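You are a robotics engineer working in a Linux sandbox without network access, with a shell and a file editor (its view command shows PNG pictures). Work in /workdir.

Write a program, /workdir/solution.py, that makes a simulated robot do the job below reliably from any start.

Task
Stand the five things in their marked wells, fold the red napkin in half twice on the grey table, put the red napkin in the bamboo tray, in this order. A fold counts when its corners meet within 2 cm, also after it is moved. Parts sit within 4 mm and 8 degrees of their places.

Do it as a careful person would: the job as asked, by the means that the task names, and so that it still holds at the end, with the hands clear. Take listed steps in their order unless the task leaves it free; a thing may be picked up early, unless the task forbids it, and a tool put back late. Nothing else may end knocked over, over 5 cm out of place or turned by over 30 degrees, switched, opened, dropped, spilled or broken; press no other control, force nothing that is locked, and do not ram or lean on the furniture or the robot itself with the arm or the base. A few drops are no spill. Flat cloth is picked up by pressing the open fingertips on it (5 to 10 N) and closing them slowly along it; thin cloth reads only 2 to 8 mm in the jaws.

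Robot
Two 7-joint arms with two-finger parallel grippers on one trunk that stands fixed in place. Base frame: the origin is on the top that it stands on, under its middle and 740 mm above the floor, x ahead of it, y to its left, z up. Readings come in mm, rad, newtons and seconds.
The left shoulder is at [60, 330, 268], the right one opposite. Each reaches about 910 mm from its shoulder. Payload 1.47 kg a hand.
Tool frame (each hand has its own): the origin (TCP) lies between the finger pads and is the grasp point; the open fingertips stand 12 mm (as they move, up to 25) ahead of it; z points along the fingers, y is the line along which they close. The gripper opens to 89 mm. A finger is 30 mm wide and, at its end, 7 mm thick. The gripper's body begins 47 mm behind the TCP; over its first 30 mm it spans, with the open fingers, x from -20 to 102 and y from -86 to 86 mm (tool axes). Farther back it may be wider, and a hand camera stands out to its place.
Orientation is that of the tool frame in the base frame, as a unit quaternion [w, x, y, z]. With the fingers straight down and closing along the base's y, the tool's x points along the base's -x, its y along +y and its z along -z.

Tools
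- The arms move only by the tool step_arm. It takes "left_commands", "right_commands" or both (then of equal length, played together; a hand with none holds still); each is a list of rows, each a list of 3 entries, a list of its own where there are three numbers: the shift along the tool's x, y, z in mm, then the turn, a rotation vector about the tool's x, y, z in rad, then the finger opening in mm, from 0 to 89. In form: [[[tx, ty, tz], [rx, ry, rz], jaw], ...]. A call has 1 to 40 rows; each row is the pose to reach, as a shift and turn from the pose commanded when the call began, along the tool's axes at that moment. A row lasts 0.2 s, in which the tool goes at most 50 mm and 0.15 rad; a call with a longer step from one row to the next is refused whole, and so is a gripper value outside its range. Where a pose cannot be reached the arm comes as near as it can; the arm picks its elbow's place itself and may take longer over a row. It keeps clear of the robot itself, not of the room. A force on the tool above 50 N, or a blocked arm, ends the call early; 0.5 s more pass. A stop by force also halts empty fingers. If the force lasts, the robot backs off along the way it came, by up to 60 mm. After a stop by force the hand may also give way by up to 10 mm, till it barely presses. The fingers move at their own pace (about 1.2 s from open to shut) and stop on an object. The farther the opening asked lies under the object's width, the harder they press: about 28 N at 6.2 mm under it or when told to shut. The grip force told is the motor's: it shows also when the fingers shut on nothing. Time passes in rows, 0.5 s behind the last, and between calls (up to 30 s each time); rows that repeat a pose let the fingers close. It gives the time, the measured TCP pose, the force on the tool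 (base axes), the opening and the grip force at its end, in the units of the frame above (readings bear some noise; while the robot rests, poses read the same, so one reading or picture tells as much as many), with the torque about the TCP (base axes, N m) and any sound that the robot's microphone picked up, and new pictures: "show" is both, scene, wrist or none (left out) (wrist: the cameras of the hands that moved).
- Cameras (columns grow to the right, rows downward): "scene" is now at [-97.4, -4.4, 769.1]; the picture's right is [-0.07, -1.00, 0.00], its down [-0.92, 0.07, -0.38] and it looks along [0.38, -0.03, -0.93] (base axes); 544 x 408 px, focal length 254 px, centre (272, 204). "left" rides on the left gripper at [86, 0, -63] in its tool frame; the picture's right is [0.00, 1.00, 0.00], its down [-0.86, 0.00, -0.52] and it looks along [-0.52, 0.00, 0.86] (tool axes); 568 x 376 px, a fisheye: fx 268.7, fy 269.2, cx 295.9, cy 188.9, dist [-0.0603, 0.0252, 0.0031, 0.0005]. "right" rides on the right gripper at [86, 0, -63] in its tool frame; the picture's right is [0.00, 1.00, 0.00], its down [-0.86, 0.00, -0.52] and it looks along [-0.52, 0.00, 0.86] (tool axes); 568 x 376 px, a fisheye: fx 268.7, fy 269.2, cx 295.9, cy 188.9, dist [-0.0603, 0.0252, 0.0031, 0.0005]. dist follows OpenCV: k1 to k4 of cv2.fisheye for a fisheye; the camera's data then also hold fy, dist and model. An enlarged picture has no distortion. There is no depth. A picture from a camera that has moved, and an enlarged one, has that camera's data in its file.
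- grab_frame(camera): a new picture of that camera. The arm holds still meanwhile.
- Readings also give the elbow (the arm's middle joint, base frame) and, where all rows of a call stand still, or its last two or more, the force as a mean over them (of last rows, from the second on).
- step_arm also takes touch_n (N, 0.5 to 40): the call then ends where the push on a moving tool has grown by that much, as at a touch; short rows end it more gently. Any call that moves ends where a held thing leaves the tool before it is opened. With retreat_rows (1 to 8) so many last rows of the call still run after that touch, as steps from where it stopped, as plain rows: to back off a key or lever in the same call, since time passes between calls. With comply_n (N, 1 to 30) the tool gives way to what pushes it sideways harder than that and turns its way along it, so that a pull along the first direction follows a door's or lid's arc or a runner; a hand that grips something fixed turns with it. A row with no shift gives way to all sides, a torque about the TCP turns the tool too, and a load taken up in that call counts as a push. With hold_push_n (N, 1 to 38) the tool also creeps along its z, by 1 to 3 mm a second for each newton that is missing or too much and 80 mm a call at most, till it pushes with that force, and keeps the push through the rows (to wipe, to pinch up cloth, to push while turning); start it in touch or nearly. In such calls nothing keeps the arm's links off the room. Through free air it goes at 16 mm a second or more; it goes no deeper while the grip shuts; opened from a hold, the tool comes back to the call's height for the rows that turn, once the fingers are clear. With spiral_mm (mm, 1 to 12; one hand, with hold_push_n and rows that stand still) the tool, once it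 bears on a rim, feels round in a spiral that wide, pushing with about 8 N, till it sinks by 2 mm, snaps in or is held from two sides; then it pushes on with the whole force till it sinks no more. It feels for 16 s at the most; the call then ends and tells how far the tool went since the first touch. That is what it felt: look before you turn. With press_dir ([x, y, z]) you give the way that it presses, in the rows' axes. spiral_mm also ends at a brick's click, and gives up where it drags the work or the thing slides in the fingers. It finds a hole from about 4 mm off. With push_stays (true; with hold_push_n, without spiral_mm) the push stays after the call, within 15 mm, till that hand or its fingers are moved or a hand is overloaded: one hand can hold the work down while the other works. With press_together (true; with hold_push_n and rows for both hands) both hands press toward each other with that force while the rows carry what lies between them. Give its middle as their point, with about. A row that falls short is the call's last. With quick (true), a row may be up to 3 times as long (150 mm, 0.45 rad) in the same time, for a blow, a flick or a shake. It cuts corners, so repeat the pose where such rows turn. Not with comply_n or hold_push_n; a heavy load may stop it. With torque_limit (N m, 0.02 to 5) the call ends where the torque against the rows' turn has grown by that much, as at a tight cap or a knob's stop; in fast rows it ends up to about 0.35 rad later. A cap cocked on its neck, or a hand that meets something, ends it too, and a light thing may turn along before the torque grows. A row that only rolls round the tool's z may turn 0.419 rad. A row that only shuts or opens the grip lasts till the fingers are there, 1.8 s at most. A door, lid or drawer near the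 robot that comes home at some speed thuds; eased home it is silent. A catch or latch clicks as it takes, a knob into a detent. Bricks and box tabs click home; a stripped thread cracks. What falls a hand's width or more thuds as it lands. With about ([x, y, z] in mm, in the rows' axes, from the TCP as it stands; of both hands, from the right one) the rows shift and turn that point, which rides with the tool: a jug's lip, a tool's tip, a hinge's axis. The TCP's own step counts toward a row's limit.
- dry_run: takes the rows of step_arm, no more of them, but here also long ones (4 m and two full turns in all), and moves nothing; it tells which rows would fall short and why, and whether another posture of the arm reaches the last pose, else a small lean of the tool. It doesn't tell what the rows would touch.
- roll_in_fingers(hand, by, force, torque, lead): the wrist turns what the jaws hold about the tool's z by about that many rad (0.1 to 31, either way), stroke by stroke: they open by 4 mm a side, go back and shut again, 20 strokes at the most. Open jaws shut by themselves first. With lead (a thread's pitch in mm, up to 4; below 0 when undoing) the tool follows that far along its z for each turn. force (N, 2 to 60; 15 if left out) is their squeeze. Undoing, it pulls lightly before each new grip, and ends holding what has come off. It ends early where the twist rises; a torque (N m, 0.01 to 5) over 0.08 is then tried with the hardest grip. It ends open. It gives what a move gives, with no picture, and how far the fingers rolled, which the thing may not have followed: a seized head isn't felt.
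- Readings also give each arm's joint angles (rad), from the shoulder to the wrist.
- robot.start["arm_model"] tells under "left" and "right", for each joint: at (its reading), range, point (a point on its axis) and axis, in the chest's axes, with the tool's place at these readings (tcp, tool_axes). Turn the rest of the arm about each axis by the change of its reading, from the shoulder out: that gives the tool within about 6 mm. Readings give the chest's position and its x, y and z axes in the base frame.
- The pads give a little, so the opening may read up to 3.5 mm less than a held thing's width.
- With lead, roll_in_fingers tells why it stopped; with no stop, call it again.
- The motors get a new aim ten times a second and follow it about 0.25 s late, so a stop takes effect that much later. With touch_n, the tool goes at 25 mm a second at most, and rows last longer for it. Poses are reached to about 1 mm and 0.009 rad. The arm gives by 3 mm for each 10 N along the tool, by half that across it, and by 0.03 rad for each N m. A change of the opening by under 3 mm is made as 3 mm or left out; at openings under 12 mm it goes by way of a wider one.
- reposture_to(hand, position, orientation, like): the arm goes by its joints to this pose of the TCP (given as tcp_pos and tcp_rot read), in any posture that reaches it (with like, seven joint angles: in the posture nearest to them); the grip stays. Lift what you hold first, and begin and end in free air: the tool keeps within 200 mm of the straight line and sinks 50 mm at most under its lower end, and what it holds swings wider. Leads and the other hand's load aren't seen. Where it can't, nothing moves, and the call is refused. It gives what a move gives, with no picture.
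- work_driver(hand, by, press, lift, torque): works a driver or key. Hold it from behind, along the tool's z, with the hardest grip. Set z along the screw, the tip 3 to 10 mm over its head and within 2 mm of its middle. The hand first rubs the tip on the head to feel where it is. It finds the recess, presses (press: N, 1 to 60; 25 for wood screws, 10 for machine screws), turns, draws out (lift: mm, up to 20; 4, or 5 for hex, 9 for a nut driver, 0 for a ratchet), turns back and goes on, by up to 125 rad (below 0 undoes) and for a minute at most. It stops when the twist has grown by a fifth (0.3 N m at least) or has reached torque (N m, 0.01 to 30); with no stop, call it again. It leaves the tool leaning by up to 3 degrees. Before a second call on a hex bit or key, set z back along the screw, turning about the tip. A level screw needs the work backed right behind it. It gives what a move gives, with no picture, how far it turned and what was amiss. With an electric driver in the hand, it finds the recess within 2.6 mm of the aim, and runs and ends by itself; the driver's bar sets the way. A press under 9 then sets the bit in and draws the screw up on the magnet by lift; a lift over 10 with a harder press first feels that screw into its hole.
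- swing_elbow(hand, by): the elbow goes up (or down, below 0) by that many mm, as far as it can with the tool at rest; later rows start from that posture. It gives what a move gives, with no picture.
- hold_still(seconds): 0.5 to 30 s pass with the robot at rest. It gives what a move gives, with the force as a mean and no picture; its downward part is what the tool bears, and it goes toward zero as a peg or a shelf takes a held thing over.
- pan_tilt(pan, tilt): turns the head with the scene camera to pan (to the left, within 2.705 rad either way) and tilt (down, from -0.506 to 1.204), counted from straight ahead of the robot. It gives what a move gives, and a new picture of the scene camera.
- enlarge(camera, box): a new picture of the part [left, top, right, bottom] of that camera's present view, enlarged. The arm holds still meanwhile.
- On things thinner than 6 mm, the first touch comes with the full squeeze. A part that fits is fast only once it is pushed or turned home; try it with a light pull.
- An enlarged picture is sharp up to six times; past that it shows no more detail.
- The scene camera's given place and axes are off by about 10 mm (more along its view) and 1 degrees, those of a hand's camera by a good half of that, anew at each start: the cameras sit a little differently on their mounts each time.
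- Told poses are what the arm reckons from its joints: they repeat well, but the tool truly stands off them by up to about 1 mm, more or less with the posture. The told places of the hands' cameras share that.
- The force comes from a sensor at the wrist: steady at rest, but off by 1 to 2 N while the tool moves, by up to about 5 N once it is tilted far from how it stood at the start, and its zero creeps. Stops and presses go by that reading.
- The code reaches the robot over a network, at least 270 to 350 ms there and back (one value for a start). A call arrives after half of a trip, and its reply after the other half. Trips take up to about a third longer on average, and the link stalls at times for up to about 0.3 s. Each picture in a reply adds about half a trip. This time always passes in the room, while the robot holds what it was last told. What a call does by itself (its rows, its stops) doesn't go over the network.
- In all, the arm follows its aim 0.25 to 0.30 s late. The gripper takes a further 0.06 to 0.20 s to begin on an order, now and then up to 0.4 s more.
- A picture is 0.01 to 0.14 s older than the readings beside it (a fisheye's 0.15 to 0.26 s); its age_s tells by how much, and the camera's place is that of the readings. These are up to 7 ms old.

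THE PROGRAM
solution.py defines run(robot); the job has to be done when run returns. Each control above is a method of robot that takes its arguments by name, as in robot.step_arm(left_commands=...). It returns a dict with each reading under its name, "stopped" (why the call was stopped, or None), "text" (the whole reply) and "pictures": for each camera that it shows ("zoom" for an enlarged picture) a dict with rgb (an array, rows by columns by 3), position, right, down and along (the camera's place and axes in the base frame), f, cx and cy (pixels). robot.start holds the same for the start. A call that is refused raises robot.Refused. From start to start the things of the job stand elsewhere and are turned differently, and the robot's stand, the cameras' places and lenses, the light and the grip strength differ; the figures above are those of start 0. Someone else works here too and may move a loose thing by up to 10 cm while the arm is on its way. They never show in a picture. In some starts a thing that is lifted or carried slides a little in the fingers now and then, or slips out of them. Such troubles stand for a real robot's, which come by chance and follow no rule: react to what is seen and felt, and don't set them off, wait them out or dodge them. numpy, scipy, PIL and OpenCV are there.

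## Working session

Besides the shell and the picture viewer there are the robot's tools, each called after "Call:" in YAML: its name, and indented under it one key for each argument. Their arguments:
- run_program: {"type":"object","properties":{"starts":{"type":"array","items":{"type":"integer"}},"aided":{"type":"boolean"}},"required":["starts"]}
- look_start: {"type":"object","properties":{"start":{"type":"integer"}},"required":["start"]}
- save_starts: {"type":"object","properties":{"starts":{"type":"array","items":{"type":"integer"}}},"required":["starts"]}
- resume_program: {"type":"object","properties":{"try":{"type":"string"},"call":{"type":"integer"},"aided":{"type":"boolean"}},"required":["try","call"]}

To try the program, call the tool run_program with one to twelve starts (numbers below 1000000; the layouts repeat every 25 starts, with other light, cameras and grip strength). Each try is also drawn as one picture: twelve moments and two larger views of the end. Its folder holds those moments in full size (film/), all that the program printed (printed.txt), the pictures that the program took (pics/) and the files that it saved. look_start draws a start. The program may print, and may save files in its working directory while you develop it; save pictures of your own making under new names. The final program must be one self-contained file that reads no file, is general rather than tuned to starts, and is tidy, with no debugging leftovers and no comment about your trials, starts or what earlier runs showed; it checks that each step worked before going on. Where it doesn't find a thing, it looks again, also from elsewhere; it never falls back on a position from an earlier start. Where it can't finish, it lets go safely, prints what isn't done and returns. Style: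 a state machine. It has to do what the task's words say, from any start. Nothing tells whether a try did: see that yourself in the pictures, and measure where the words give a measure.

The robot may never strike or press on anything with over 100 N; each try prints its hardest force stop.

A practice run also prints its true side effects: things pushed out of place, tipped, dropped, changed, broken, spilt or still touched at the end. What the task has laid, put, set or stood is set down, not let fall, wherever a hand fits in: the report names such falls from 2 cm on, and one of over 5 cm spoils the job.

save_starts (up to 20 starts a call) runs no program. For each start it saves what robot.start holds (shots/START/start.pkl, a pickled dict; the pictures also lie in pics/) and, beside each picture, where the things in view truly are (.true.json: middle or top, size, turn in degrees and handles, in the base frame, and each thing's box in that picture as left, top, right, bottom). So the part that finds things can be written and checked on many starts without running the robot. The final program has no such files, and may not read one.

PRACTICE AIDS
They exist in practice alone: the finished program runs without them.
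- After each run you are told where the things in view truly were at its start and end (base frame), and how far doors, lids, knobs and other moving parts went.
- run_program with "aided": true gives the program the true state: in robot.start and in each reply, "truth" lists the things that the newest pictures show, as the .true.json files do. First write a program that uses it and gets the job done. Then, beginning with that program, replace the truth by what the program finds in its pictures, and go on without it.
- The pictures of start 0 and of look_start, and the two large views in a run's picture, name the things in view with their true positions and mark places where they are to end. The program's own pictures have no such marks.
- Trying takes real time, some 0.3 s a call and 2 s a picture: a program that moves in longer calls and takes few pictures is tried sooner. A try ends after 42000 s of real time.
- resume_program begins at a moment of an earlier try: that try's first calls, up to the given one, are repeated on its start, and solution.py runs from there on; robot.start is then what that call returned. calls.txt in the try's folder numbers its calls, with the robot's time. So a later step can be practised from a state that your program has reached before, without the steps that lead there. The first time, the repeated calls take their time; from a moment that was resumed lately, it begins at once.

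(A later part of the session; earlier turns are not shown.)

```bash
cd /workdir && cat src/f_job.py
```

```text
# ---------------------------------------------------------------- the job

# Poses of the right hand from which its camera looks.
LOOKOUTS = (pose_of((323, -200), 315, PI, 0.3), pose_of((452, -80), 322, PI, 0.41),
            pose_of((323, 100), 315, PI, 0.3))
OVERVIEWS = (pose_of((510, -330), 250, 2.85, 0.92), pose_of((440, -540), 260, 2.05, 0.92),
             pose_of((450, -100), 260, -2.1, 0.92))
WELL_VIEWS = (((-50, -20), 130, -0.3, 0.0), ((-90, -60), 140, 1.7, 0.6), ((-10, -40), 170, 2.97, 0.54))

WELL_ORDER = (3, 4, 2, 1, 0)    # in which the fingers have room beside the filled wells
SEATED = 8.0                    # a thing that stops no higher than this over its seat is in its well
PARTLY_OPEN = 0.55 * SIDE ** 2  # the area that such a napkin covers
NEARLY_OPEN = 0.97 * SIDE ** 2
FRONT_RIGHT = -PI / 4           # where the folded napkin's loose corners are to lie, seen from its middle
MOST_TROUBLES = 14
MOST_HANDLINGS = 8
MOST_SPREADS = 18
MOST_SCOOPS = 3


class Job:
    """The state machine: each state is a method that returns the next one."""

    def __init__(self, robot):
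        self.rig = Rig(robot)
        self.troubles = 0
        self.handlings = 0              # of fallen things
        self.tray = None                # x, y, turn
        self.wells = {}                 # label: number of its well
        self.waiting = list(KINDS)      # the things that are not in their wells yet
        self.places = {}                # kind: where it stands on the table
        self.in_doubt = False           # whether a thing may have fallen
        self.fallen = None              # kind, place, turn
        self.cloth = None               # places that the napkin covers meanwhile
        self.held = None                # the thing in the right hand
        self.grip = None                # the pose in which it was gripped
        self.upright = None             # its axis, in the tool frame
        self.front = None               # the x of the table's front edge
        self.areas = []                 # that the napkin covered before each spreading
        self.last_hold = np.zeros(2)    # where the hands last let go of the napkin
        self.repeats = 0                # how often in a row they have held that side
        self.stroked = False            # whether it was last drawn over the table's edge
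        self.folds = 0
        self.loose = 0.0                # the way from the twice folded napkin's middle to its loose corners
        self.slides = 0
        self.scoops = 0                 # that were let go again
        self.outline = None
        self.tips = []
        self.corners = None             # of the folded napkin
        self.stowed = False

    def run(self):
        state = self.locate_tray
        while state:
            try:
                state = state()
            except (Trouble, self.rig.robot.Refused) as trouble:
                print("Trouble:", trouble)
                self.troubles += 1
                state = self.recover if self.troubles <= MOST_TROUBLES + 2 else None
        self.report()

    def report(self):
        undone = [f"the {kind.name} is not in its well" for kind in self.waiting]
        undone += ["the napkin is not folded twice"] * (self.folds < 2)
        undone += ["the napkin is not in the tray"] * (not self.stowed)
        print("Not done: " + "; ".join(undone) + "." if undone else "The job is done.")

    # ---- after trouble

    def recover(self):
        """Sets down what the hands hold, lifts them clear, and starts over from looking."""
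        rig = self.rig
        if self.held and self.still_held():
            self.put_back()
        self.held, self.in_doubt = None, True
        if any(holds_cloth(rig, hand) for hand in HANDS):
            self.lay_down()
        for hand in HANDS:
            if rig.gap(hand) < 80:
                rig.set_jaws([hand], min(89.0, max(30.0, rig.gap(hand) + 14)))
        rig.play(rig.lines({hand: [hovering(rig.pose(hand))] for hand in HANDS}, 25))
        return self.locate_tray if self.troubles < MOST_TROUBLES else None

    def still_held(self):
        return abs(self.rig.gap("right") - 2 * self.held.radius + 1) < 4.5

    def put_back(self):
        """Stands the held thing where it was taken from or, if there is no way there, where the hand is."""
        rig, pose = self.rig, self.rig.pose("right")
        way = carry_poses(self.held, self.grip, self.well_of(self.held), pose[3])
        by_the_middle = [way[1]] if pose[1] > way[1][1] else []
        try:
            rig.move({"right": [raised(pose, max(0.0, way[0][2] - pose[2]))]}, 30)
            for stop in (*by_the_middle, way[0]):
                rig.travel("right", raised(stop, 40))
            rig.move({"right": [raised(self.grip, 30)]}, 30)
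        except Trouble as trouble:
            print("Trouble:", trouble)
        pose = rig.pose("right")
        rig.feel({"right": [raised(pose, self.grip[2] - 8 - pose[2])]}, 3, 3)

    def lay_down(self):
        """Lowers cloth that still hangs in the fingers onto the free part of the table."""
        rig = self.rig
        stage = stage_of(rig, [hand for hand in HANDS if holds_cloth(rig, hand)])
        for hand in set(HANDS) - set(stage):
            rig.play(rig.lines({hand: [raised(rig.pose(hand), 60)]}))
            rig.park_left() if hand == "left" else rig.travel(hand, ASIDE)
        shift = (STRIP_X, self.free_limit() - 170) - middle_of(stage)
        high = {hand: eased_pose(hand, pose[:2], max(pose[2], 330), pose[3]) for hand, pose in stage.items()}
        over, low = [{hand: eased_pose(hand, pose[:2] + shift + (0, on), z, pose[3]) for hand, pose in stage.items()}
                     for on, z in ((-60, 330), (90, 80))]
        rig.play(rig.lines(goals_of(high, over, low), 35))
        rig.feel(goals_of(lifted(stage_of(rig, stage), -62)), 5, 5)

    # ---- the tray

    def sight_tray(self):
        """Finds the tray roughly; a closer measure of it is kept unless it has moved."""
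        self.rig.park_left()
        for pose in (*LOOKOUTS[::-1], *OVERVIEWS):
            self.rig.travel("right", pose, 89)
            tray = find_tray(self.rig.look("right"))
            if tray is not None:
                if self.tray is None or length((tray - self.tray) * (1, 1, 150)) > 14:
                    self.tray = tray
                return
        raise Trouble("the tray does not show")

    def locate_tray(self):
        self.sight_tray()
        return self.measure_wells if self.waiting else self.feel_table_edge

    def measure_wells(self):
        """Sees the empty wells from three sides, which also tells how the hand's camera sits."""
        rig, sightings, fix = self.rig, [], self.rig.fix["right"]
        empty = [self.wells[kind.label] for kind in self.waiting] if self.wells else list(range(5))
        for offset, z, heading, pitch in WELL_VIEWS:
            pose = pose_of(on_tray(self.tray, offset), z, heading + self.tray[2], pitch)
            rig.travel("right", hovering(pose) if len(empty) < 5 else pose, 89)
            wells, reach = on_tray(self.tray, WELLS), 14 if sightings or self.wells else 35
            around = corners_of(wells.min(0) - reach - 25, wells.max(0) + reach + 25)
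            view = rig.look("right", at_height(around, WELL_TOP))
            found = find_wells(view, self.tray, empty, reach)
            if len(found) >= (1 if self.wells else 3):
                sightings.append((view, list(found), view.project(at_height(list(found.values()), WELL_TOP))))
                self.tray, rig.fix["right"], miss = calibrate(sightings, self.tray, fix, bool(self.wells))
                if miss > 3:
                    rig.fix["right"] = fix
                    raise Trouble("the wells do not lie in their row")
        if len(sightings) < (1 if self.wells else 3):
            raise Trouble("the wells do not show")
        self.wells = self.wells or read_labels(view, self.tray)
        self.waiting.sort(key=lambda kind: WELL_ORDER.index(self.wells[kind.label]))
        return self.survey_things

    def well_of(self, kind):
        return on_tray(self.tray, WELLS[self.wells[kind.label]])

    # ---- the five things

    def survey_things(self):
        """Finds the things that are still to be placed. In doubt it looks farther, and for fallen ones too."""
        views, plan = [], Plan((-56, -560), (540, self.tray[1] + 125 if self.in_doubt else 60), 2.0)
        free = np.all([length(plan.places - post) > radius for post, radius in (
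            ((0, 0), 120), (self.rig.arms["left"].foot, 145), (self.rig.arms["right"].foot, 75),
            *[(self.well_of(kind), 38) for kind in KINDS if kind not in self.waiting])], axis=0)
        for pose in OVERVIEWS + LOOKOUTS * self.in_doubt:
            self.rig.travel("right", pose, 89)
            views.append(self.rig.look("right"))
        self.places = find_things(views, self.waiting, plan, free & (plan.places[..., 0] > 40))
        missing = [kind for kind in self.waiting if kind not in self.places]
        if not self.in_doubt:
            self.in_doubt = bool(missing)
            return self.survey_things if missing else self.pick
        lying = {kind: find_fallen(views, kind, plan, free, np.radians(np.arange(0, 180, 12)))
                 for kind in missing or self.waiting[:1]}
        kind = max(lying, key=lambda kind: lying[kind][0])
        if lying[kind][0] > LEAST_LYING_SCORE + 0.07 * (not missing):
            self.places.pop(kind, None)
            self.fallen, self.cloth = (kind, *lying[kind][1:]), CLOTH_PLAN.places[red_patches(views[-2], 10.0) > 0]
            return self.stand_up
        if not self.places:
            raise Trouble(f"the {kind.name} does not show")
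        return self.pick

    def floor_at(self, place):
        if beyond_tray(self.tray, place) > 0:
            return 0.0
        return TRAY_FLOOR if turned(place - self.tray[:2], -self.tray[2])[0] > TRAY_OPEN[0, 0] else WELL_TOP

    def obstacles(self):
        """The things that stand on the table or in their wells, as (kind, place, floor)."""
        return ([(kind, place, 0.0) for kind, place in self.places.items()]
                + [(kind, self.well_of(kind), TRAY_FLOOR) for kind in KINDS if kind not in self.waiting])

    def has_room(self, kind, pose):
        """Whether the right hand can come down to the pose, open for the kind."""
        arm = self.rig.arms["right"]
        if clearance(pose, kind.opening, self.obstacles()) < 4 or arm.foot_room(pose, kind.opening) < FOOT_ROOM:
            return False
        postures = [arm.posture(stop) for stop in (pose, hovering(pose))]
        return all(joints is not None and room_between(arm.balls(joints), MAST_BALLS) > 0 for joints in postures)

    def free_spots(self, kind):
        """Places on the bare table, each with a heading for the hand, the roomiest first."""
        rated = []
        for spot in Plan((280, -380), (441, -219), 40.0).places.reshape(-1, 2):
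            room = min([length(self.cloth - spot).min(initial=200) - 30]
                       + [length(place - spot) - other.radius - 40 for other, place, _ in self.obstacles()])
            for heading in np.arange(12) * PI / 6:
                hand = clearance(stood_up(kind, spot, heading), 89, self.obstacles())
                rated.append((min(room, hand, 45) - 0.05 * length(spot - (360, -300)), spot, heading))
        return [(spot, heading) for _, spot, heading in sorted(rated, key=lambda entry: -entry[0])]

    def grip_for_fallen(self):
        """Looks at the fallen thing's ends. Returns a grip, and whether that is the one to stand it up by."""
        rig, (kind, place, turn) = self.rig, self.fallen
        floor, ways = self.floor_at(place), []
        for pitch, heading in product((FALLEN_PITCH, 0.1, 0.5), (turn, turn + PI)):
            grip = fallen_grip(kind, place, floor, heading, pitch)
            if not self.has_room(kind, grip) or ways and pitch != FALLEN_PITCH:
                continue
            rig.travel("right", hovering(grip), kind.opening)
            rig.move({"right": [raised(grip, 85)]})
            view = rig.look("right")
            rig.move({"right": [hovering(grip)]})
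            plan = Plan(place - 70, place + 71, 2.0)
            near = np.all(np.abs(turned(plan.places - place, -heading)) < (22, 12), axis=-1)
            score, *closer = find_fallen([view], kind, plan, near, heading + np.radians(np.arange(-20, 21, 5)), floor)
            seen, heading = closer if score > LEAST_LYING_SCORE else (place, heading)
            seen = seen - 0.7 * turned(seen - place, -heading)[0] * unit(heading)
            marks = end_marks(view, kind, seen, floor, heading) if pitch == FALLEN_PITCH else 0.0
            ways.append((marks, fallen_grip(kind, seen, floor, heading, pitch)))
        if not ways:
            raise Trouble(f"there is no way to grip the fallen {kind.name}")
        marks, grip = max(ways, key=lambda way: way[0])
        return grip, len(ways) == 2 or marks > LEAST_MARKS

    def way_to_free_spot(self, kind, grip, standing):
        """Poses that take a fallen thing to where it stands, or lies with both its ends in reach."""
        rig = self.rig
        for spot, heading in self.free_spots(kind):
            heading = grip[3] + wrap(heading - grip[3])
            goal = stood_up(kind, spot, heading) if standing else fallen_grip(kind, spot, 0.0, heading, grip[4])
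            later = [] if standing else [fallen_grip(kind, spot, 0.0, heading + turn) for turn in (0, PI)]
            way = [hovering(grip), hovering(goal), raised(goal, 16)]
            if all(self.has_room(kind, pose) for pose in (goal, *later)) and rig.can_follow("right", way):
                return way
        raise Trouble(f"there is no room for the fallen {kind.name}")

    def stand_up(self):
        """Stands the fallen thing on a free spot; if its top is out of reach, first lays it there."""
        rig, kind = self.rig, self.fallen[0]
        grip, standing = self.grip_for_fallen()
        rig.travel("right", hovering(grip), kind.opening)
        if not rig.can_follow("right", [grip]):
            rig.repose("right", rig.arms["right"].posture(hovering(grip)))
        way = self.way_to_free_spot(kind, grip, standing)
        rig.move({"right": [raised(grip, 30)]}, 25)
        rig.feel({"right": [grip]}, 4, 4)
        rig.set_jaws(["right"], 2 * kind.radius - 8)
        self.held, self.grip = kind, rig.pose("right")
        if not self.still_held():
            raise Trouble(f"the {kind.name} is not in the fingers")
        rig.move({"right": way}, 30)
        rig.feel({"right": [raised(way[-1], -32)]}, 3, 3)
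        rig.set_jaws(["right"], kind.opening)
        self.held, back = None, approach_pose(rig.pose("right"))
        rig.move({"right": [back, hovering(back)]}, 25)
        self.handlings += 1
        return self.survey_things if self.handlings < MOST_HANDLINGS else None

    def approach(self):
        """Brings the open hand near a thing that it can grip. Returns its kind, hold and heading."""
< truncated lines 279-328 >
...       self.tray[:2] += well - self.well_of(kind)
        foot = top - kind.height * (rig.measured("right")[1] @ self.upright)[:2]
        return shifted(pose, well - foot)

    def lower_to(self, seat):
        """Lowers the held thing by touch, more firmly once it has entered its well. Returns what is lacking."""
        for force in (3, 9):
            self.rig.feel({"right": [raised(seat, -4)]}, 2.5, force)
            if not self.still_held():
                raise Trouble(f"the {self.held.name} has left the fingers")
            lacking = self.rig.measured("right")[0][2] - seat[2]
            if not SEATED < lacking < WELL_TOP - TRAY_FLOOR - 4.5:
                break
        return lacking

    def place(self):
        """Stands the thing in its well; where it meets the rim, it is tried round the spot where it sank farthest."""
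        rig, kind, above = self.rig, self.held, self.aim_at_well()
        low = raised(above, WELL_TOP + 8 - CARRY_HEIGHT)
        rig.move({"right": [above, raised(low, 10)]}, 25)
        least, offsets = np.inf, [np.zeros(2)]
        while offsets:
            offset = offsets.pop(0)
            rig.move({"right": [shifted(low, offset)]}, 5)
            lacking = self.lower_to(raised(shifted(above, offset), TRAY_FLOOR - CARRY_HEIGHT))
            if lacking < SEATED:
                rig.set_jaws(["right"], 2 * kind.radius + 12)
                rig.move({"right": [shifted(above, offset)]}, 25)
                return self.check_seat
            rig.move({"right": [shifted(low, offset)]}, 10)
            if lacking < least - 2:
                least, offsets = lacking, [*(offset + 2.0 * ring(6)), *(offset + 4.2 * ring(10))]
        raise Trouble(f"the {kind.name} does not go into its well")

    def check_seat(self):
        """Looks for the thing's top over its well, from farther back if it does not show."""
        rig, kind, self.held = self.rig, self.held, None
        pose = rig.pose("right")
        for back, up in ((0, 0), (40, 20), (20, 70)):
            rig.travel("right", raised(shifted(pose, -back * unit(pose[3])), up), 89 if back else None)
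            top = trace_top(rig.look("right"), kind, self.well_of(kind), TRAY_FLOOR, 5.0)
            if top is not None and length(top - self.well_of(kind)) < 5:
                self.waiting, self.in_doubt = [other for other in self.waiting if other.name != kind.name], False
                return self.survey_things if self.waiting else self.feel_table_edge
        raise Trouble(f"the {kind.name} does not show in its well")

    # ---- the napkin

    def free_limit(self):
        """The y up to which the table is free for the napkin."""
        return min(100.0, on_tray(self.tray, corners_of(-TRAY_SIZE / 2, TRAY_SIZE / 2))[:, 1].min() - 35)

    def feel_table_edge(self):
        """Finds the table's front edge with the side of the shut fingers."""
        rig, y = self.rig, self.free_limit() - 300
        for x in () if self.front else (540, 590, 640):
            below = tip_pose((x, y), -10, 0.0)
            rig.travel("right", hovering(below), 0)
            rig.move({"right": [raised(below, 45)]})
            if not rig.feel({"right": [below]}, 5, 3) and rig.feel({"right": [shifted(below, (-110, 0))]}, 4, 2):
                self.front = rig.measured("right")[0][0] - 15
            rig.move({"right": [shifted(raised(rig.pose("right"), 6), (6, 0)), hovering(rig.pose("right"))]})
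            if self.front:
                break
        if not self.front:
            raise Trouble("the table's front edge is not to be felt")
        return self.survey_napkin

    def safe_ways(self, plans):
        """The ways to carry out the plans that keep the hands off the tray and what stands in it."""
        seated = np.c_[at_height(on_tray(self.tray, WELLS), 52), WELL_RADII + 10]
        rim = evenly(on_tray(self.tray, corners_of(*TRAY_OPEN)), 5.0)
        return roomiest(self.rig, [plan for plan in plans if all(
            pose[0] + 12 + 16 * abs(np.sin(pose[3])) < self.front and length(rim - pose[:2]).min() > 42
            for pose in plan.pinches.values())], seated)

    def napkin_outlines(self, poses, count, z=1.0):
        """The napkin's outline from that many of the poses."""
        self.rig.park_left()
        outlines = []
        for pose in (*poses, *OVERVIEWS):
            self.rig.travel("right", pose, 89)
            outline = napkin_outline(self.rig.look("right"), z)
            outlines += [] if outline is None else [outline]
            if len(outlines) == count:
                return outlines
        raise Trouble("the napkin does not show")

    def survey_napkin(self):
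        """Checks whether the napkin lies open, unless it has been folded."""
        if self.folds:
            return self.survey_folds
        first, self.outline, last = self.napkin_outlines(LOOKOUTS, 3)
        self.tips = tips_of(self.outline, (first, last))
        slack = max(0, sum(area > NEARLY_OPEN for area in self.areas) - 2)
        return self.fold_once if lies_open(self.outline, self.stroked, slack) else self.spread

    def survey_folds(self):
        """Checks the folds that were made, and whether the napkin lies ready to be taken by its faces."""
        self.outline, = self.napkin_outlines(LOOKOUTS[1:], 1, 2.0 * self.folds)
        self.corners = folded_corners(self.outline, self.folds, self.front)
        if self.corners is None:
            self.folds = 0
            return self.survey_napkin
        if self.folds == 2:
            self.loose += min((wrap(angle_of(corner - self.corners.mean(0)) - self.loose)
                               for corner in self.corners), key=abs)
            if abs(self.loose - FRONT_RIGHT) > 0.45:
                return self.turn_round
        if length(self.corners[:2] - self.jutting_side()).max() > 5 + self.slides:
            return self.slide_out
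        self.slides = 0
        return self.fold_again if self.folds == 1 else self.stow

    def reach_for(self, plans):
        """Brings the hands over the pinches of the first plan that the robot can carry out."""
        for plan in islice(plans, 10):
            if take_up_position(self.rig, plan.stages(), PINCH_OPENING):
                self.check_unmoved(next(reversed(plan.pinches)))
                return plan
        return None

    def check_unmoved(self, hand):
        flat = self.folds or area_of(self.outline) > NEARLY_OPEN
        if has_moved(self.rig.look(hand), self.outline, 25 if flat else 55):
            raise Trouble("the napkin is not where it was seen")

    def times_held(self, plan):
        return self.repeats * (length(middle_of(plan.pinches) - self.last_hold) < 70)

    def ways_to_spread(self):
        """By a smooth side, over the table's edge if it can be; or else by what seems an edge; where
        that has not helped for a while, with one hand. A side that was just held would keep its flaws."""
        outline, table = self.outline, (self.front, self.free_limit())
        plans = [(doubt + 18 * (not plan.strokes) + 25 * self.times_held(plan) * (self.stroked >= plan.strokes), plan)
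                 for doubt, *pair in smooth_sides(outline, self.tips)
                 for plan in side_spreadings(*pair, *table) if self.times_held(plan) < 2]
        for _, plan in sorted(plans, key=lambda entry: entry[0]):
            yield from self.safe_ways([plan])[:2]
        if len(self.areas) % 4 or max(self.areas[-2:]) > PARTLY_OPEN:
            for insets, held in (((55, 80), 0), ((55, 105), 1)):
                for pair, inset in product(likely_edges(outline, self.tips)[:7], insets):
                    for plan in rough_spreadings(outline, *pair, inset, *table):
                        if self.times_held(plan) <= held and (self.areas[-1] > PARTLY_OPEN or not plan.strokes):
                            yield from self.safe_ways([plan])[:1]
        for tip in sorted(self.tips, key=lambda tip: -tip.trust):
            yield from self.safe_ways(draggings(corner_pinch(tip, 1), table[1]))[:1]
        yield from self.safe_ways(draggings(over_cloth(outline.mean(0), PI / 2), table[1]))

    def spread(self):
        """Hangs the napkin from an edge, pulls it taut and lays it out on the table."""
        rig = self.rig
        self.areas.append(area_of(self.outline))
        if len(self.areas) > MOST_SPREADS:
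            return None
        plan = self.reach_for(self.ways_to_spread())
        if plan is None:
            raise Trouble("there is no way to take hold of the napkin")
        self.stroked = False
        take_hold(rig, plan)
        carry_cloth(rig, plan.lifting(), 45)
        rig.feel(goals_of(plan.laying(plan.widest)[0]), 4, 2.5)
        taut = length(span_of(below(stage_of(rig, plan.pinches))))
        carry_cloth(rig, plan.laying(taut - 5), 35)
        self.repeats, self.last_hold = self.times_held(plan) + 1, middle_of(stage_of(rig, plan.pinches))
        smooth_out(rig, plan.pinches)
        lift_off(rig, plan.pinches)
        self.stroked = plan.strokes
        return self.survey_napkin

    def fold_once(self):
        """Lifts the napkin by its middle line and lays it down doubled, along x."""
        rig = self.rig
        plan = self.reach_for(way for ends in middle_lines(self.outline, self.tips)
                              for way in self.safe_ways(halvings(ends, self.free_limit()))[:2])
        if plan is None:
            return self.spread
        self.stroked = False
        take_hold(rig, plan)
        carry_cloth(rig, plan.lifting(), 25)
        carry_cloth(rig, plan.laying(plan.widest), 25)
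        self.repeats, self.last_hold = 2, middle_of(stage_of(rig, HANDS))
        rig.set_jaws(HANDS, 26)
        self.folds, self.scoops = 1, 0
        lift_off(rig, HANDS, (0, -26))
        return self.survey_napkin

    def jutting_side(self):
        """Where the folded napkin's front side has to lie to be taken by its faces; farther out after a miss."""
        side, x = self.corners[:2], self.front + OVERHANG + 4 * (self.folds - 1) + 5 * min(self.scoops, 2)
        middle, half = np.clip(side[:, 1].mean(), -45, self.free_limit() - 90), length(side[1] - side[0]) / 2
        return np.array([[x, middle - half], [x, middle + half]])

    def slide_out(self):
        """Presses on the folded napkin and slides it until its end juts over the table's front edge."""
        rig, side, goal = self.rig, self.corners[:2], self.jutting_side()
        self.slides += 1
        inward = SIDE / self.folds - 50 if (side - goal)[:, 0].mean() > 0 else goal[0, 0] - self.front + 24
        start, end = pressing_stage(side, inward), pressing_stage(goal, inward)
        if not take_up_position(rig, [lifted(start, 125), start, end], 30):
            self.folds = 0
            raise Trouble("there is no way to slide the napkin")
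        self.check_unmoved("right")
        rig.move(goals_of(lifted(start, 25), start), 35)
        work_on_cloth(rig, start, end, (30, 30), 4)
        lift_off(rig, HANDS)
        return self.survey_napkin

    def take_jutting_end(self):
        """Returns where the fingertips hold the napkin's front end.

        Where the jaws do not read the thickness of its layers, they let it go again and None is returned.
        """
        rig = self.rig
        places = {hand: np.array([self.front + 5, y]) for hand, (_, y) in side_places(self.corners[:2]).items()}
        if not take_up_position(rig, scooping(places), EDGE_OPENING):
            raise Trouble("the hands cannot reach under the napkin")
        self.check_unmoved("right")
        scoop_up(rig, places)
        excess = np.array([rig.gap(hand) for hand in HANDS]) - LAYER * 2 ** self.folds
        least = -0.7 * self.folds
        if np.all((excess > least) & (excess < 2.2)) or self.scoops >= MOST_SCOOPS and excess.min() > least:
            self.scoops = 0
            return places
        let_go(rig, places, SCOOP_HEIGHT, SCOOP_LEAN)
        self.scoops += 1
        if self.scoops > MOST_SCOOPS:
            raise Trouble("the napkin's layers are not in the fingers")
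        return None

    def fold_again(self):
        """Turns the jutting end over, so that its loose corners come onto those of the other end.

        What the fingers have drawn in while they shut shows in how far the other end has followed.
        """
        rig, places = self.rig, side_places(self.corners[:1:-1])
        head, tail = [edges_at(self.outline, corner) for corner in self.corners[1:3]]
        head[0] = max(head[0], tail[0] + SIDE + 1)
        start = self.take_jutting_end()
        if start is None:
            return self.survey_napkin
        end = moved(places, *(tail - places["left"] + (head - start["left"]) * (1, -1) + (5, 0)))
        carry_cloth(rig, turning_over(start, moved(end, 16))[:3], 25)
        outline = napkin_outline(rig.look("right"), 2.0)
        drawn = np.zeros(2) if outline is None else edges_at(outline, tail + (8, 0)) - tail
        end = moved(end, 2 * drawn[0], drawn[1])
        carry_cloth(rig, turning_over(start, end)[3:], 25)
        let_go(rig, end, 16, -0.2)
        self.folds, self.loose = 2, FRONT_RIGHT + PI
        return self.survey_napkin

    def turn_round(self):
        """Presses on the twice folded napkin and turns it until its loose corners lie in front."""
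        rig, middle, lack = self.rig, self.corners.mean(0), self.loose - FRONT_RIGHT
        turn = 1.1 * lack + 0.25 * np.sign(lack)    # the cloth lags behind the fingertips
        heading = angle_of(middle - rig.arms["right"].foot) + turn / 2
        start, *way, end = [{"right": over_cloth(middle, heading - share * turn)} for share in (0, 0.4, 0.75, 1)]
        if not take_up_position(rig, [lifted(start, 125), start, *way], EDGE_OPENING):
            raise Trouble("there is no way to turn the napkin")
        self.check_unmoved("right")
        rig.move(goals_of(lifted(start, 25), start), 35)
        work_on_cloth(rig, start, end, (EDGE_OPENING, EDGE_OPENING), 5)
        self.loose = FRONT_RIGHT + 0.06 * lack
        lift_off(rig, start)
        return self.survey_napkin

    def stow(self):
        """Takes the folded napkin by its loose corners and lays it in the tray."""
        rig = self.rig
        self.sight_tray()
        start = self.take_jutting_end()
        if start is None:
            return self.survey_napkin
        x = 116 - (self.corners[:2, 0].mean() - self.front)
        end = side_places(on_tray(self.tray, np.array([[x, -103], [x, 63]])))
        carry_cloth(rig, stowing(start, end), 28)
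        let_go(rig, end, TRAY_FLOOR + 15, 0.4)
        return self.check_tray

    def check_tray(self):
        outline, = self.napkin_outlines(LOOKOUTS[::-1], 1, TRAY_FLOOR + 4)
        self.stowed = beyond_tray(self.tray, outline).max() < 5 and folded_corners(outline, 2, self.front) is not None
        return None if self.stowed else self.survey_napkin


def run(robot):
    Job(robot).run()
```

```bash
cd /workdir && cat src/d_cloth.py
```

```text
# ---------------------------------------------------------------- the napkin

CLOTH_PLAN = Plan((20, -520), (560, 480), 1.0)
OUTLINE_STEP = 2.0
SIDE = 332.0            # of the open napkin
LAYER = 1.0             # what the jaws read for each layer of it


def redness_of(view):
    """Above zero where a pixel has the napkin's colour; yellow and brown stay below."""
    shades = shades_of(view)
    return shades[..., 1] + np.minimum(shades[..., 2], 0.1)


def evenly(loop, step):
    """A closed line, drawn anew with points about step apart."""
    loop = np.vstack([loop, loop[:1]])
    run = np.r_[0, np.cumsum(length(np.diff(loop, axis=0)))]
    stops = np.linspace(0, run[-1], int(run[-1] / step), endpoint=False)
    return np.stack([np.interp(stops, run, loop[:, k]) for k in (0, 1)], -1)


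def area_of(loop):
    """The area within a closed line; below zero if it runs clockwise."""
    return cv2.contourArea(np.asarray(loop, np.float32), True)


def red_patches(view, z):
    """1 for each cell of the plan that shows the napkin's colour at that height."""
    red = CLOTH_PLAN.draw(view, redness_of(view) * view.open_part(), z)
    level = np.clip(0.45 * cv2.dilate(red, np.ones((7, 7))), 0.17, 0.6)
    return cv2.morphologyEx((red > level).astype(np.uint8), cv2.MORPH_CLOSE, np.ones((3, 3)))


def has_moved(view, outline, height):
    """Whether the napkin, at most that high, shows well beyond the outline that it had."""
    outside = np.ones(CLOTH_PLAN.places.shape[:2], np.uint8)
    cv2.fillPoly(outside, [CLOTH_PLAN.pixel_of(outline).round().astype(np.int32)], 0)
    distance, places = cv2.distanceTransform(outside, cv2.DIST_L2, 3), CLOTH_PLAN.places
    rays = [places + (view.place[:2] - places) * z / view.place[2] for z in np.linspace(0, height, 4)]
    beyond = np.min([cv2.remap(distance, CLOTH_PLAN.pixel_of(ray).astype(np.float32), None, 1) for ray in rays], 0)
    return np.sum(red_patches(view, 0.0) & (beyond > 8) & (beyond < 60)) > 600


def napkin_outline(view, z=1.0):
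    """The outline of the largest red patch at that height, anticlockwise, or None."""
    loops = cv2.findContours(red_patches(view, z), cv2.RETR_EXTERNAL, cv2.CHAIN_APPROX_NONE)[0]
    loop = max(loops, key=cv2.contourArea, default=None)
    if loop is None or cv2.contourArea(loop) < 8000:
        return None
    loop = evenly(CLOTH_PLAN.place_of(loop[:, 0]), OUTLINE_STEP)
    return loop if area_of(loop) > 0 else loop[::-1]


def fit_line(points):
    """A point on the best line, its direction from the first point on, and the points' scatter."""
    middle = points.mean(0)
    way = np.linalg.svd(points - middle, full_matrices=False)[2][0]
    way = way * np.sign(way @ (points[-1] - points[0]))
    return middle, way, float(np.std((points - middle) @ [-way[1], way[0]]))


def crossing(one, other):
    """Where two lines meet, each given as a point and a direction."""
    along = np.linalg.lstsq(np.array([one[1], -other[1]]).T, other[0] - one[0], rcond=None)[0]
    return one[0] + along[0] * one[1]


def distances(points, loop):
    return length(points[:, None] - loop).min(1)


@dataclass
class Tip:
    """A place where the outline juts out. trust is 1 for a flat, square corner of the cloth."""
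    place: np.ndarray
    edges: dict     # the ways in which the outline runs on (1) and back (-1) from it
    trust: float
    index: int      # in the outline


def bends_of(outline, span):
    """How far the outline turns to the left at each point, between chords of that many steps."""
    before, after = outline - np.roll(outline, span, 0), np.roll(outline, -span, 0) - outline
    return wrap(np.arctan2(after[:, 1], after[:, 0]) - np.arctan2(before[:, 1], before[:, 0]))


def tips_of(outline, others):
    """The outline's tips. The outlines from other views part from it where the cloth is raised."""
    bend, tips = bends_of(outline, 10), []
    while len(tips) < 8 and bend.max() > 0.3:
        best = bend.argmax()
        near = np.roll(outline, 20 - best, 0)[:41]
        bend[np.arange(best - 20, best + 21) % len(bend)] = 0
        arrival, departure = fit_line(near[:17]), fit_line(near[-17:])
        skew = wrap(angle_of(departure[1]) - angle_of(arrival[1])) - PI / 2
        bluntness = distances(crossing(arrival, departure)[None], near)[0]
        parallax = min(distances(near[10:31], other).mean() for other in others)
        doubts = np.array([skew / 0.3, bluntness / 5, max(arrival[2], departure[2]) / 1.2, parallax / 1.6])
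        place = crossing(arrival, departure) if bluntness < 6 else near[20]
        edges = {1: angle_of(departure[1]), -1: angle_of(-arrival[1])}
        tips.append(Tip(place, edges, 1 / (1 + doubts @ doubts / 2), best))
    return tips


def stretch(outline, first, second):
    """The part of the outline from one tip on to another."""
    return np.roll(outline, -first.index, 0)[:(second.index - first.index) % len(outline)]


def likely_edges(outline, tips):
    """Pairs of tips, in their order on the outline; those most like the ends of one edge come first:
    sure tips, a side's length apart, with no notch between them."""
    def likeness(pair):
        bends = stretch(bends_of(outline, 6), *pair)
        misfit, notches = len(bends) * OUTLINE_STEP - SIDE, np.maximum(-bends[10:-10], 0).sum() / 6
        return (np.sqrt(pair[0].trust * pair[1].trust) * (0.05 + 1 / (1 + (misfit / 30) ** 2))
                / (1 + (notches / 0.6) ** 2))

    pairs = [pair for pair in permutations(tips, 2) if 170 < length(pair[0].place - pair[1].place) < SIDE + 15]
    return sorted(pairs, key=likeness, reverse=True)


def smooth_sides(outline, tips):
    """Pairs of tips between which a whole side of the napkin lies straight, with the next sides
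    running off square. Each comes with a measure of the doubt that both are flat corners."""
    sides = []
    for first, second in permutations(tips, 2):
        run = second.place - first.place
        lack = SIDE - length(run)
        if abs(lack) < 16 and len(stretch(outline, first, second)) * OUTLINE_STEP < 1.2 * SIDE:
            inward = turned(run, PI / 2) / 4
            bends = (first.place + inward, first.place, second.place, second.place + inward)
            stray = distances(np.vstack([np.linspace(a, b, 12) for a, b in zip(bends, bends[1:])]), outline).max()
            if stray + abs(lack) / 2 < 24:
                sides.append((stray + max(lack, -lack / 2) + 40 * (1 - min(first.trust, second.trust)), first, second))
    return sides


def square_of(outline):
    """The four corners, anticlockwise, of the four-sided figure that best fits the outline,
    and how far the outline strays from it."""
    box = cv2.boxPoints(cv2.minAreaRect(outline.astype(np.float32))).astype(float)
    corners = box if area_of(box) > 0 else box[::-1]
    for _ in range(2):
        ends = [length(outline - corner).argmin() for corner in corners]
        sides = [np.roll(outline, -a, 0)[:(b - a) % len(outline)] for a, b in zip(ends, np.roll(ends, -1))]
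        if min(len(side) for side in sides) < 25:
            return corners, np.inf
        lines = [fit_line(side[3:-3]) for side in sides]
        corners = np.array([crossing(lines[i - 1], lines[i]) for i in range(4)])
    frame = evenly(corners, OUTLINE_STEP)
    return corners, max(distances(outline, frame).max(), distances(frame, outline).max())


def blemish(outline, corner, neighbours):
    """How far the outline stays off a corner, or waves along the sides next to it."""
    near = outline[length(outline - corner) < 60] - corner
    worst = length(near).min(initial=60)
    for neighbour in neighbours:
        along, across = turned(near, -angle_of(neighbour - corner)).T
        beside = across[along > np.maximum(np.abs(across), 8)]
        worst = max(worst, np.ptp(beside) if len(beside) else np.inf)
    return worst


def lies_open(outline, stroked, slack):
    """Whether the outline is the whole napkin's, with no corner turned in.

    Front corners that were stroked over the table's edge hide no fold, though they may curl up a little.
    """
    corners, stray = square_of(outline)
    sides = length(corners - np.roll(corners, 1, 0))
    allowed = 8.7 + 4 * stroked * (corners[:, 0] > corners[:, 0].mean())
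    blemishes = [blemish(outline, corners[i], corners[[i - 1, i - 3]]) for i in range(4)]
    return max(stray - 13, np.abs(sides - SIDE).max() - 11, *(blemishes - allowed)) < slack


def middle_lines(outline, tips):
    """The ends of the lines that halve the napkin, measured off from sides that lie smooth; the surest first."""
    half, found = int(SIDE / 2 / OUTLINE_STEP), []
    for _, first, second in smooth_sides(outline, tips):
        sides = (np.roll(outline[::-1], first.index, 0)[:half + 15], np.roll(outline, -second.index, 0)[:half + 15])
        lines = [fit_line(points[3:-3]) for points in (stretch(outline, first, second), *sides)]
        flaws = np.array([(length(second.place - first.place) - SIDE) / 12,
                          *[line[2] / 3 for line in lines], *[lines[0][1] @ line[1] / 0.12 for line in lines[1:]],
                          *[0.25 / tip.trust for tip in (first, second)]])
        ends = [side[np.abs(length(side - tip.place) - SIDE / 2).argmin()]
                for side, tip in zip(sides, (first, second))]
        if np.abs(flaws).max() < 1:
            found.append((flaws @ flaws, np.array(ends)))
    return [ends for _, ends in sorted(found, key=lambda entry: entry[0])]


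def folded_corners(outline, folds, front):
    """The outline's corners if it has the shape that so many folds give, or None.

    The first two are the right and the left end of the short side that lies farthest ahead.
    They are measured off from the far side, for the near one may droop over the table's edge.
    """
    corners, stray = square_of(outline)
    sides = length(corners - np.roll(corners, -1, 0))
    corners = np.roll(corners, -max(range(4), key=lambda i: (corners[i] + corners[i - 3])[0] * (sides[i] < 250)), 0)
    runs, drooping = corners[:2] - corners[:1:-1], corners[:2, 0] > front - 5
    lacks = SIDE / folds + 1 - length(runs)
    widths = length(corners[::2] - corners[1::2]) - SIDE / 2 - 2
    if stray > 9 + 1.5 * folds + 7 * drooping.any() or np.abs(widths).max() > 14 \
            or np.any(np.abs(lacks) > 14 + 40 * drooping):
        return None
    corners[:2] += runs * (lacks / length(runs))[:, None]
    return corners


def edges_at(outline, corner):
    """The x and the y at which the outline's two edges run close by a corner."""
    near, far = np.abs(outline - corner).T, np.abs(outline - corner).T[::-1]
    parts = [line[mask] for line, mask in zip(outline.T, (near < 22) & (far > near + 6) & (far < 45))]
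    if min(len(part) for part in parts) < 4:
        raise Trouble("the napkin's corner is not where it was seen")
    return np.array([np.median(part) for part in parts])
```

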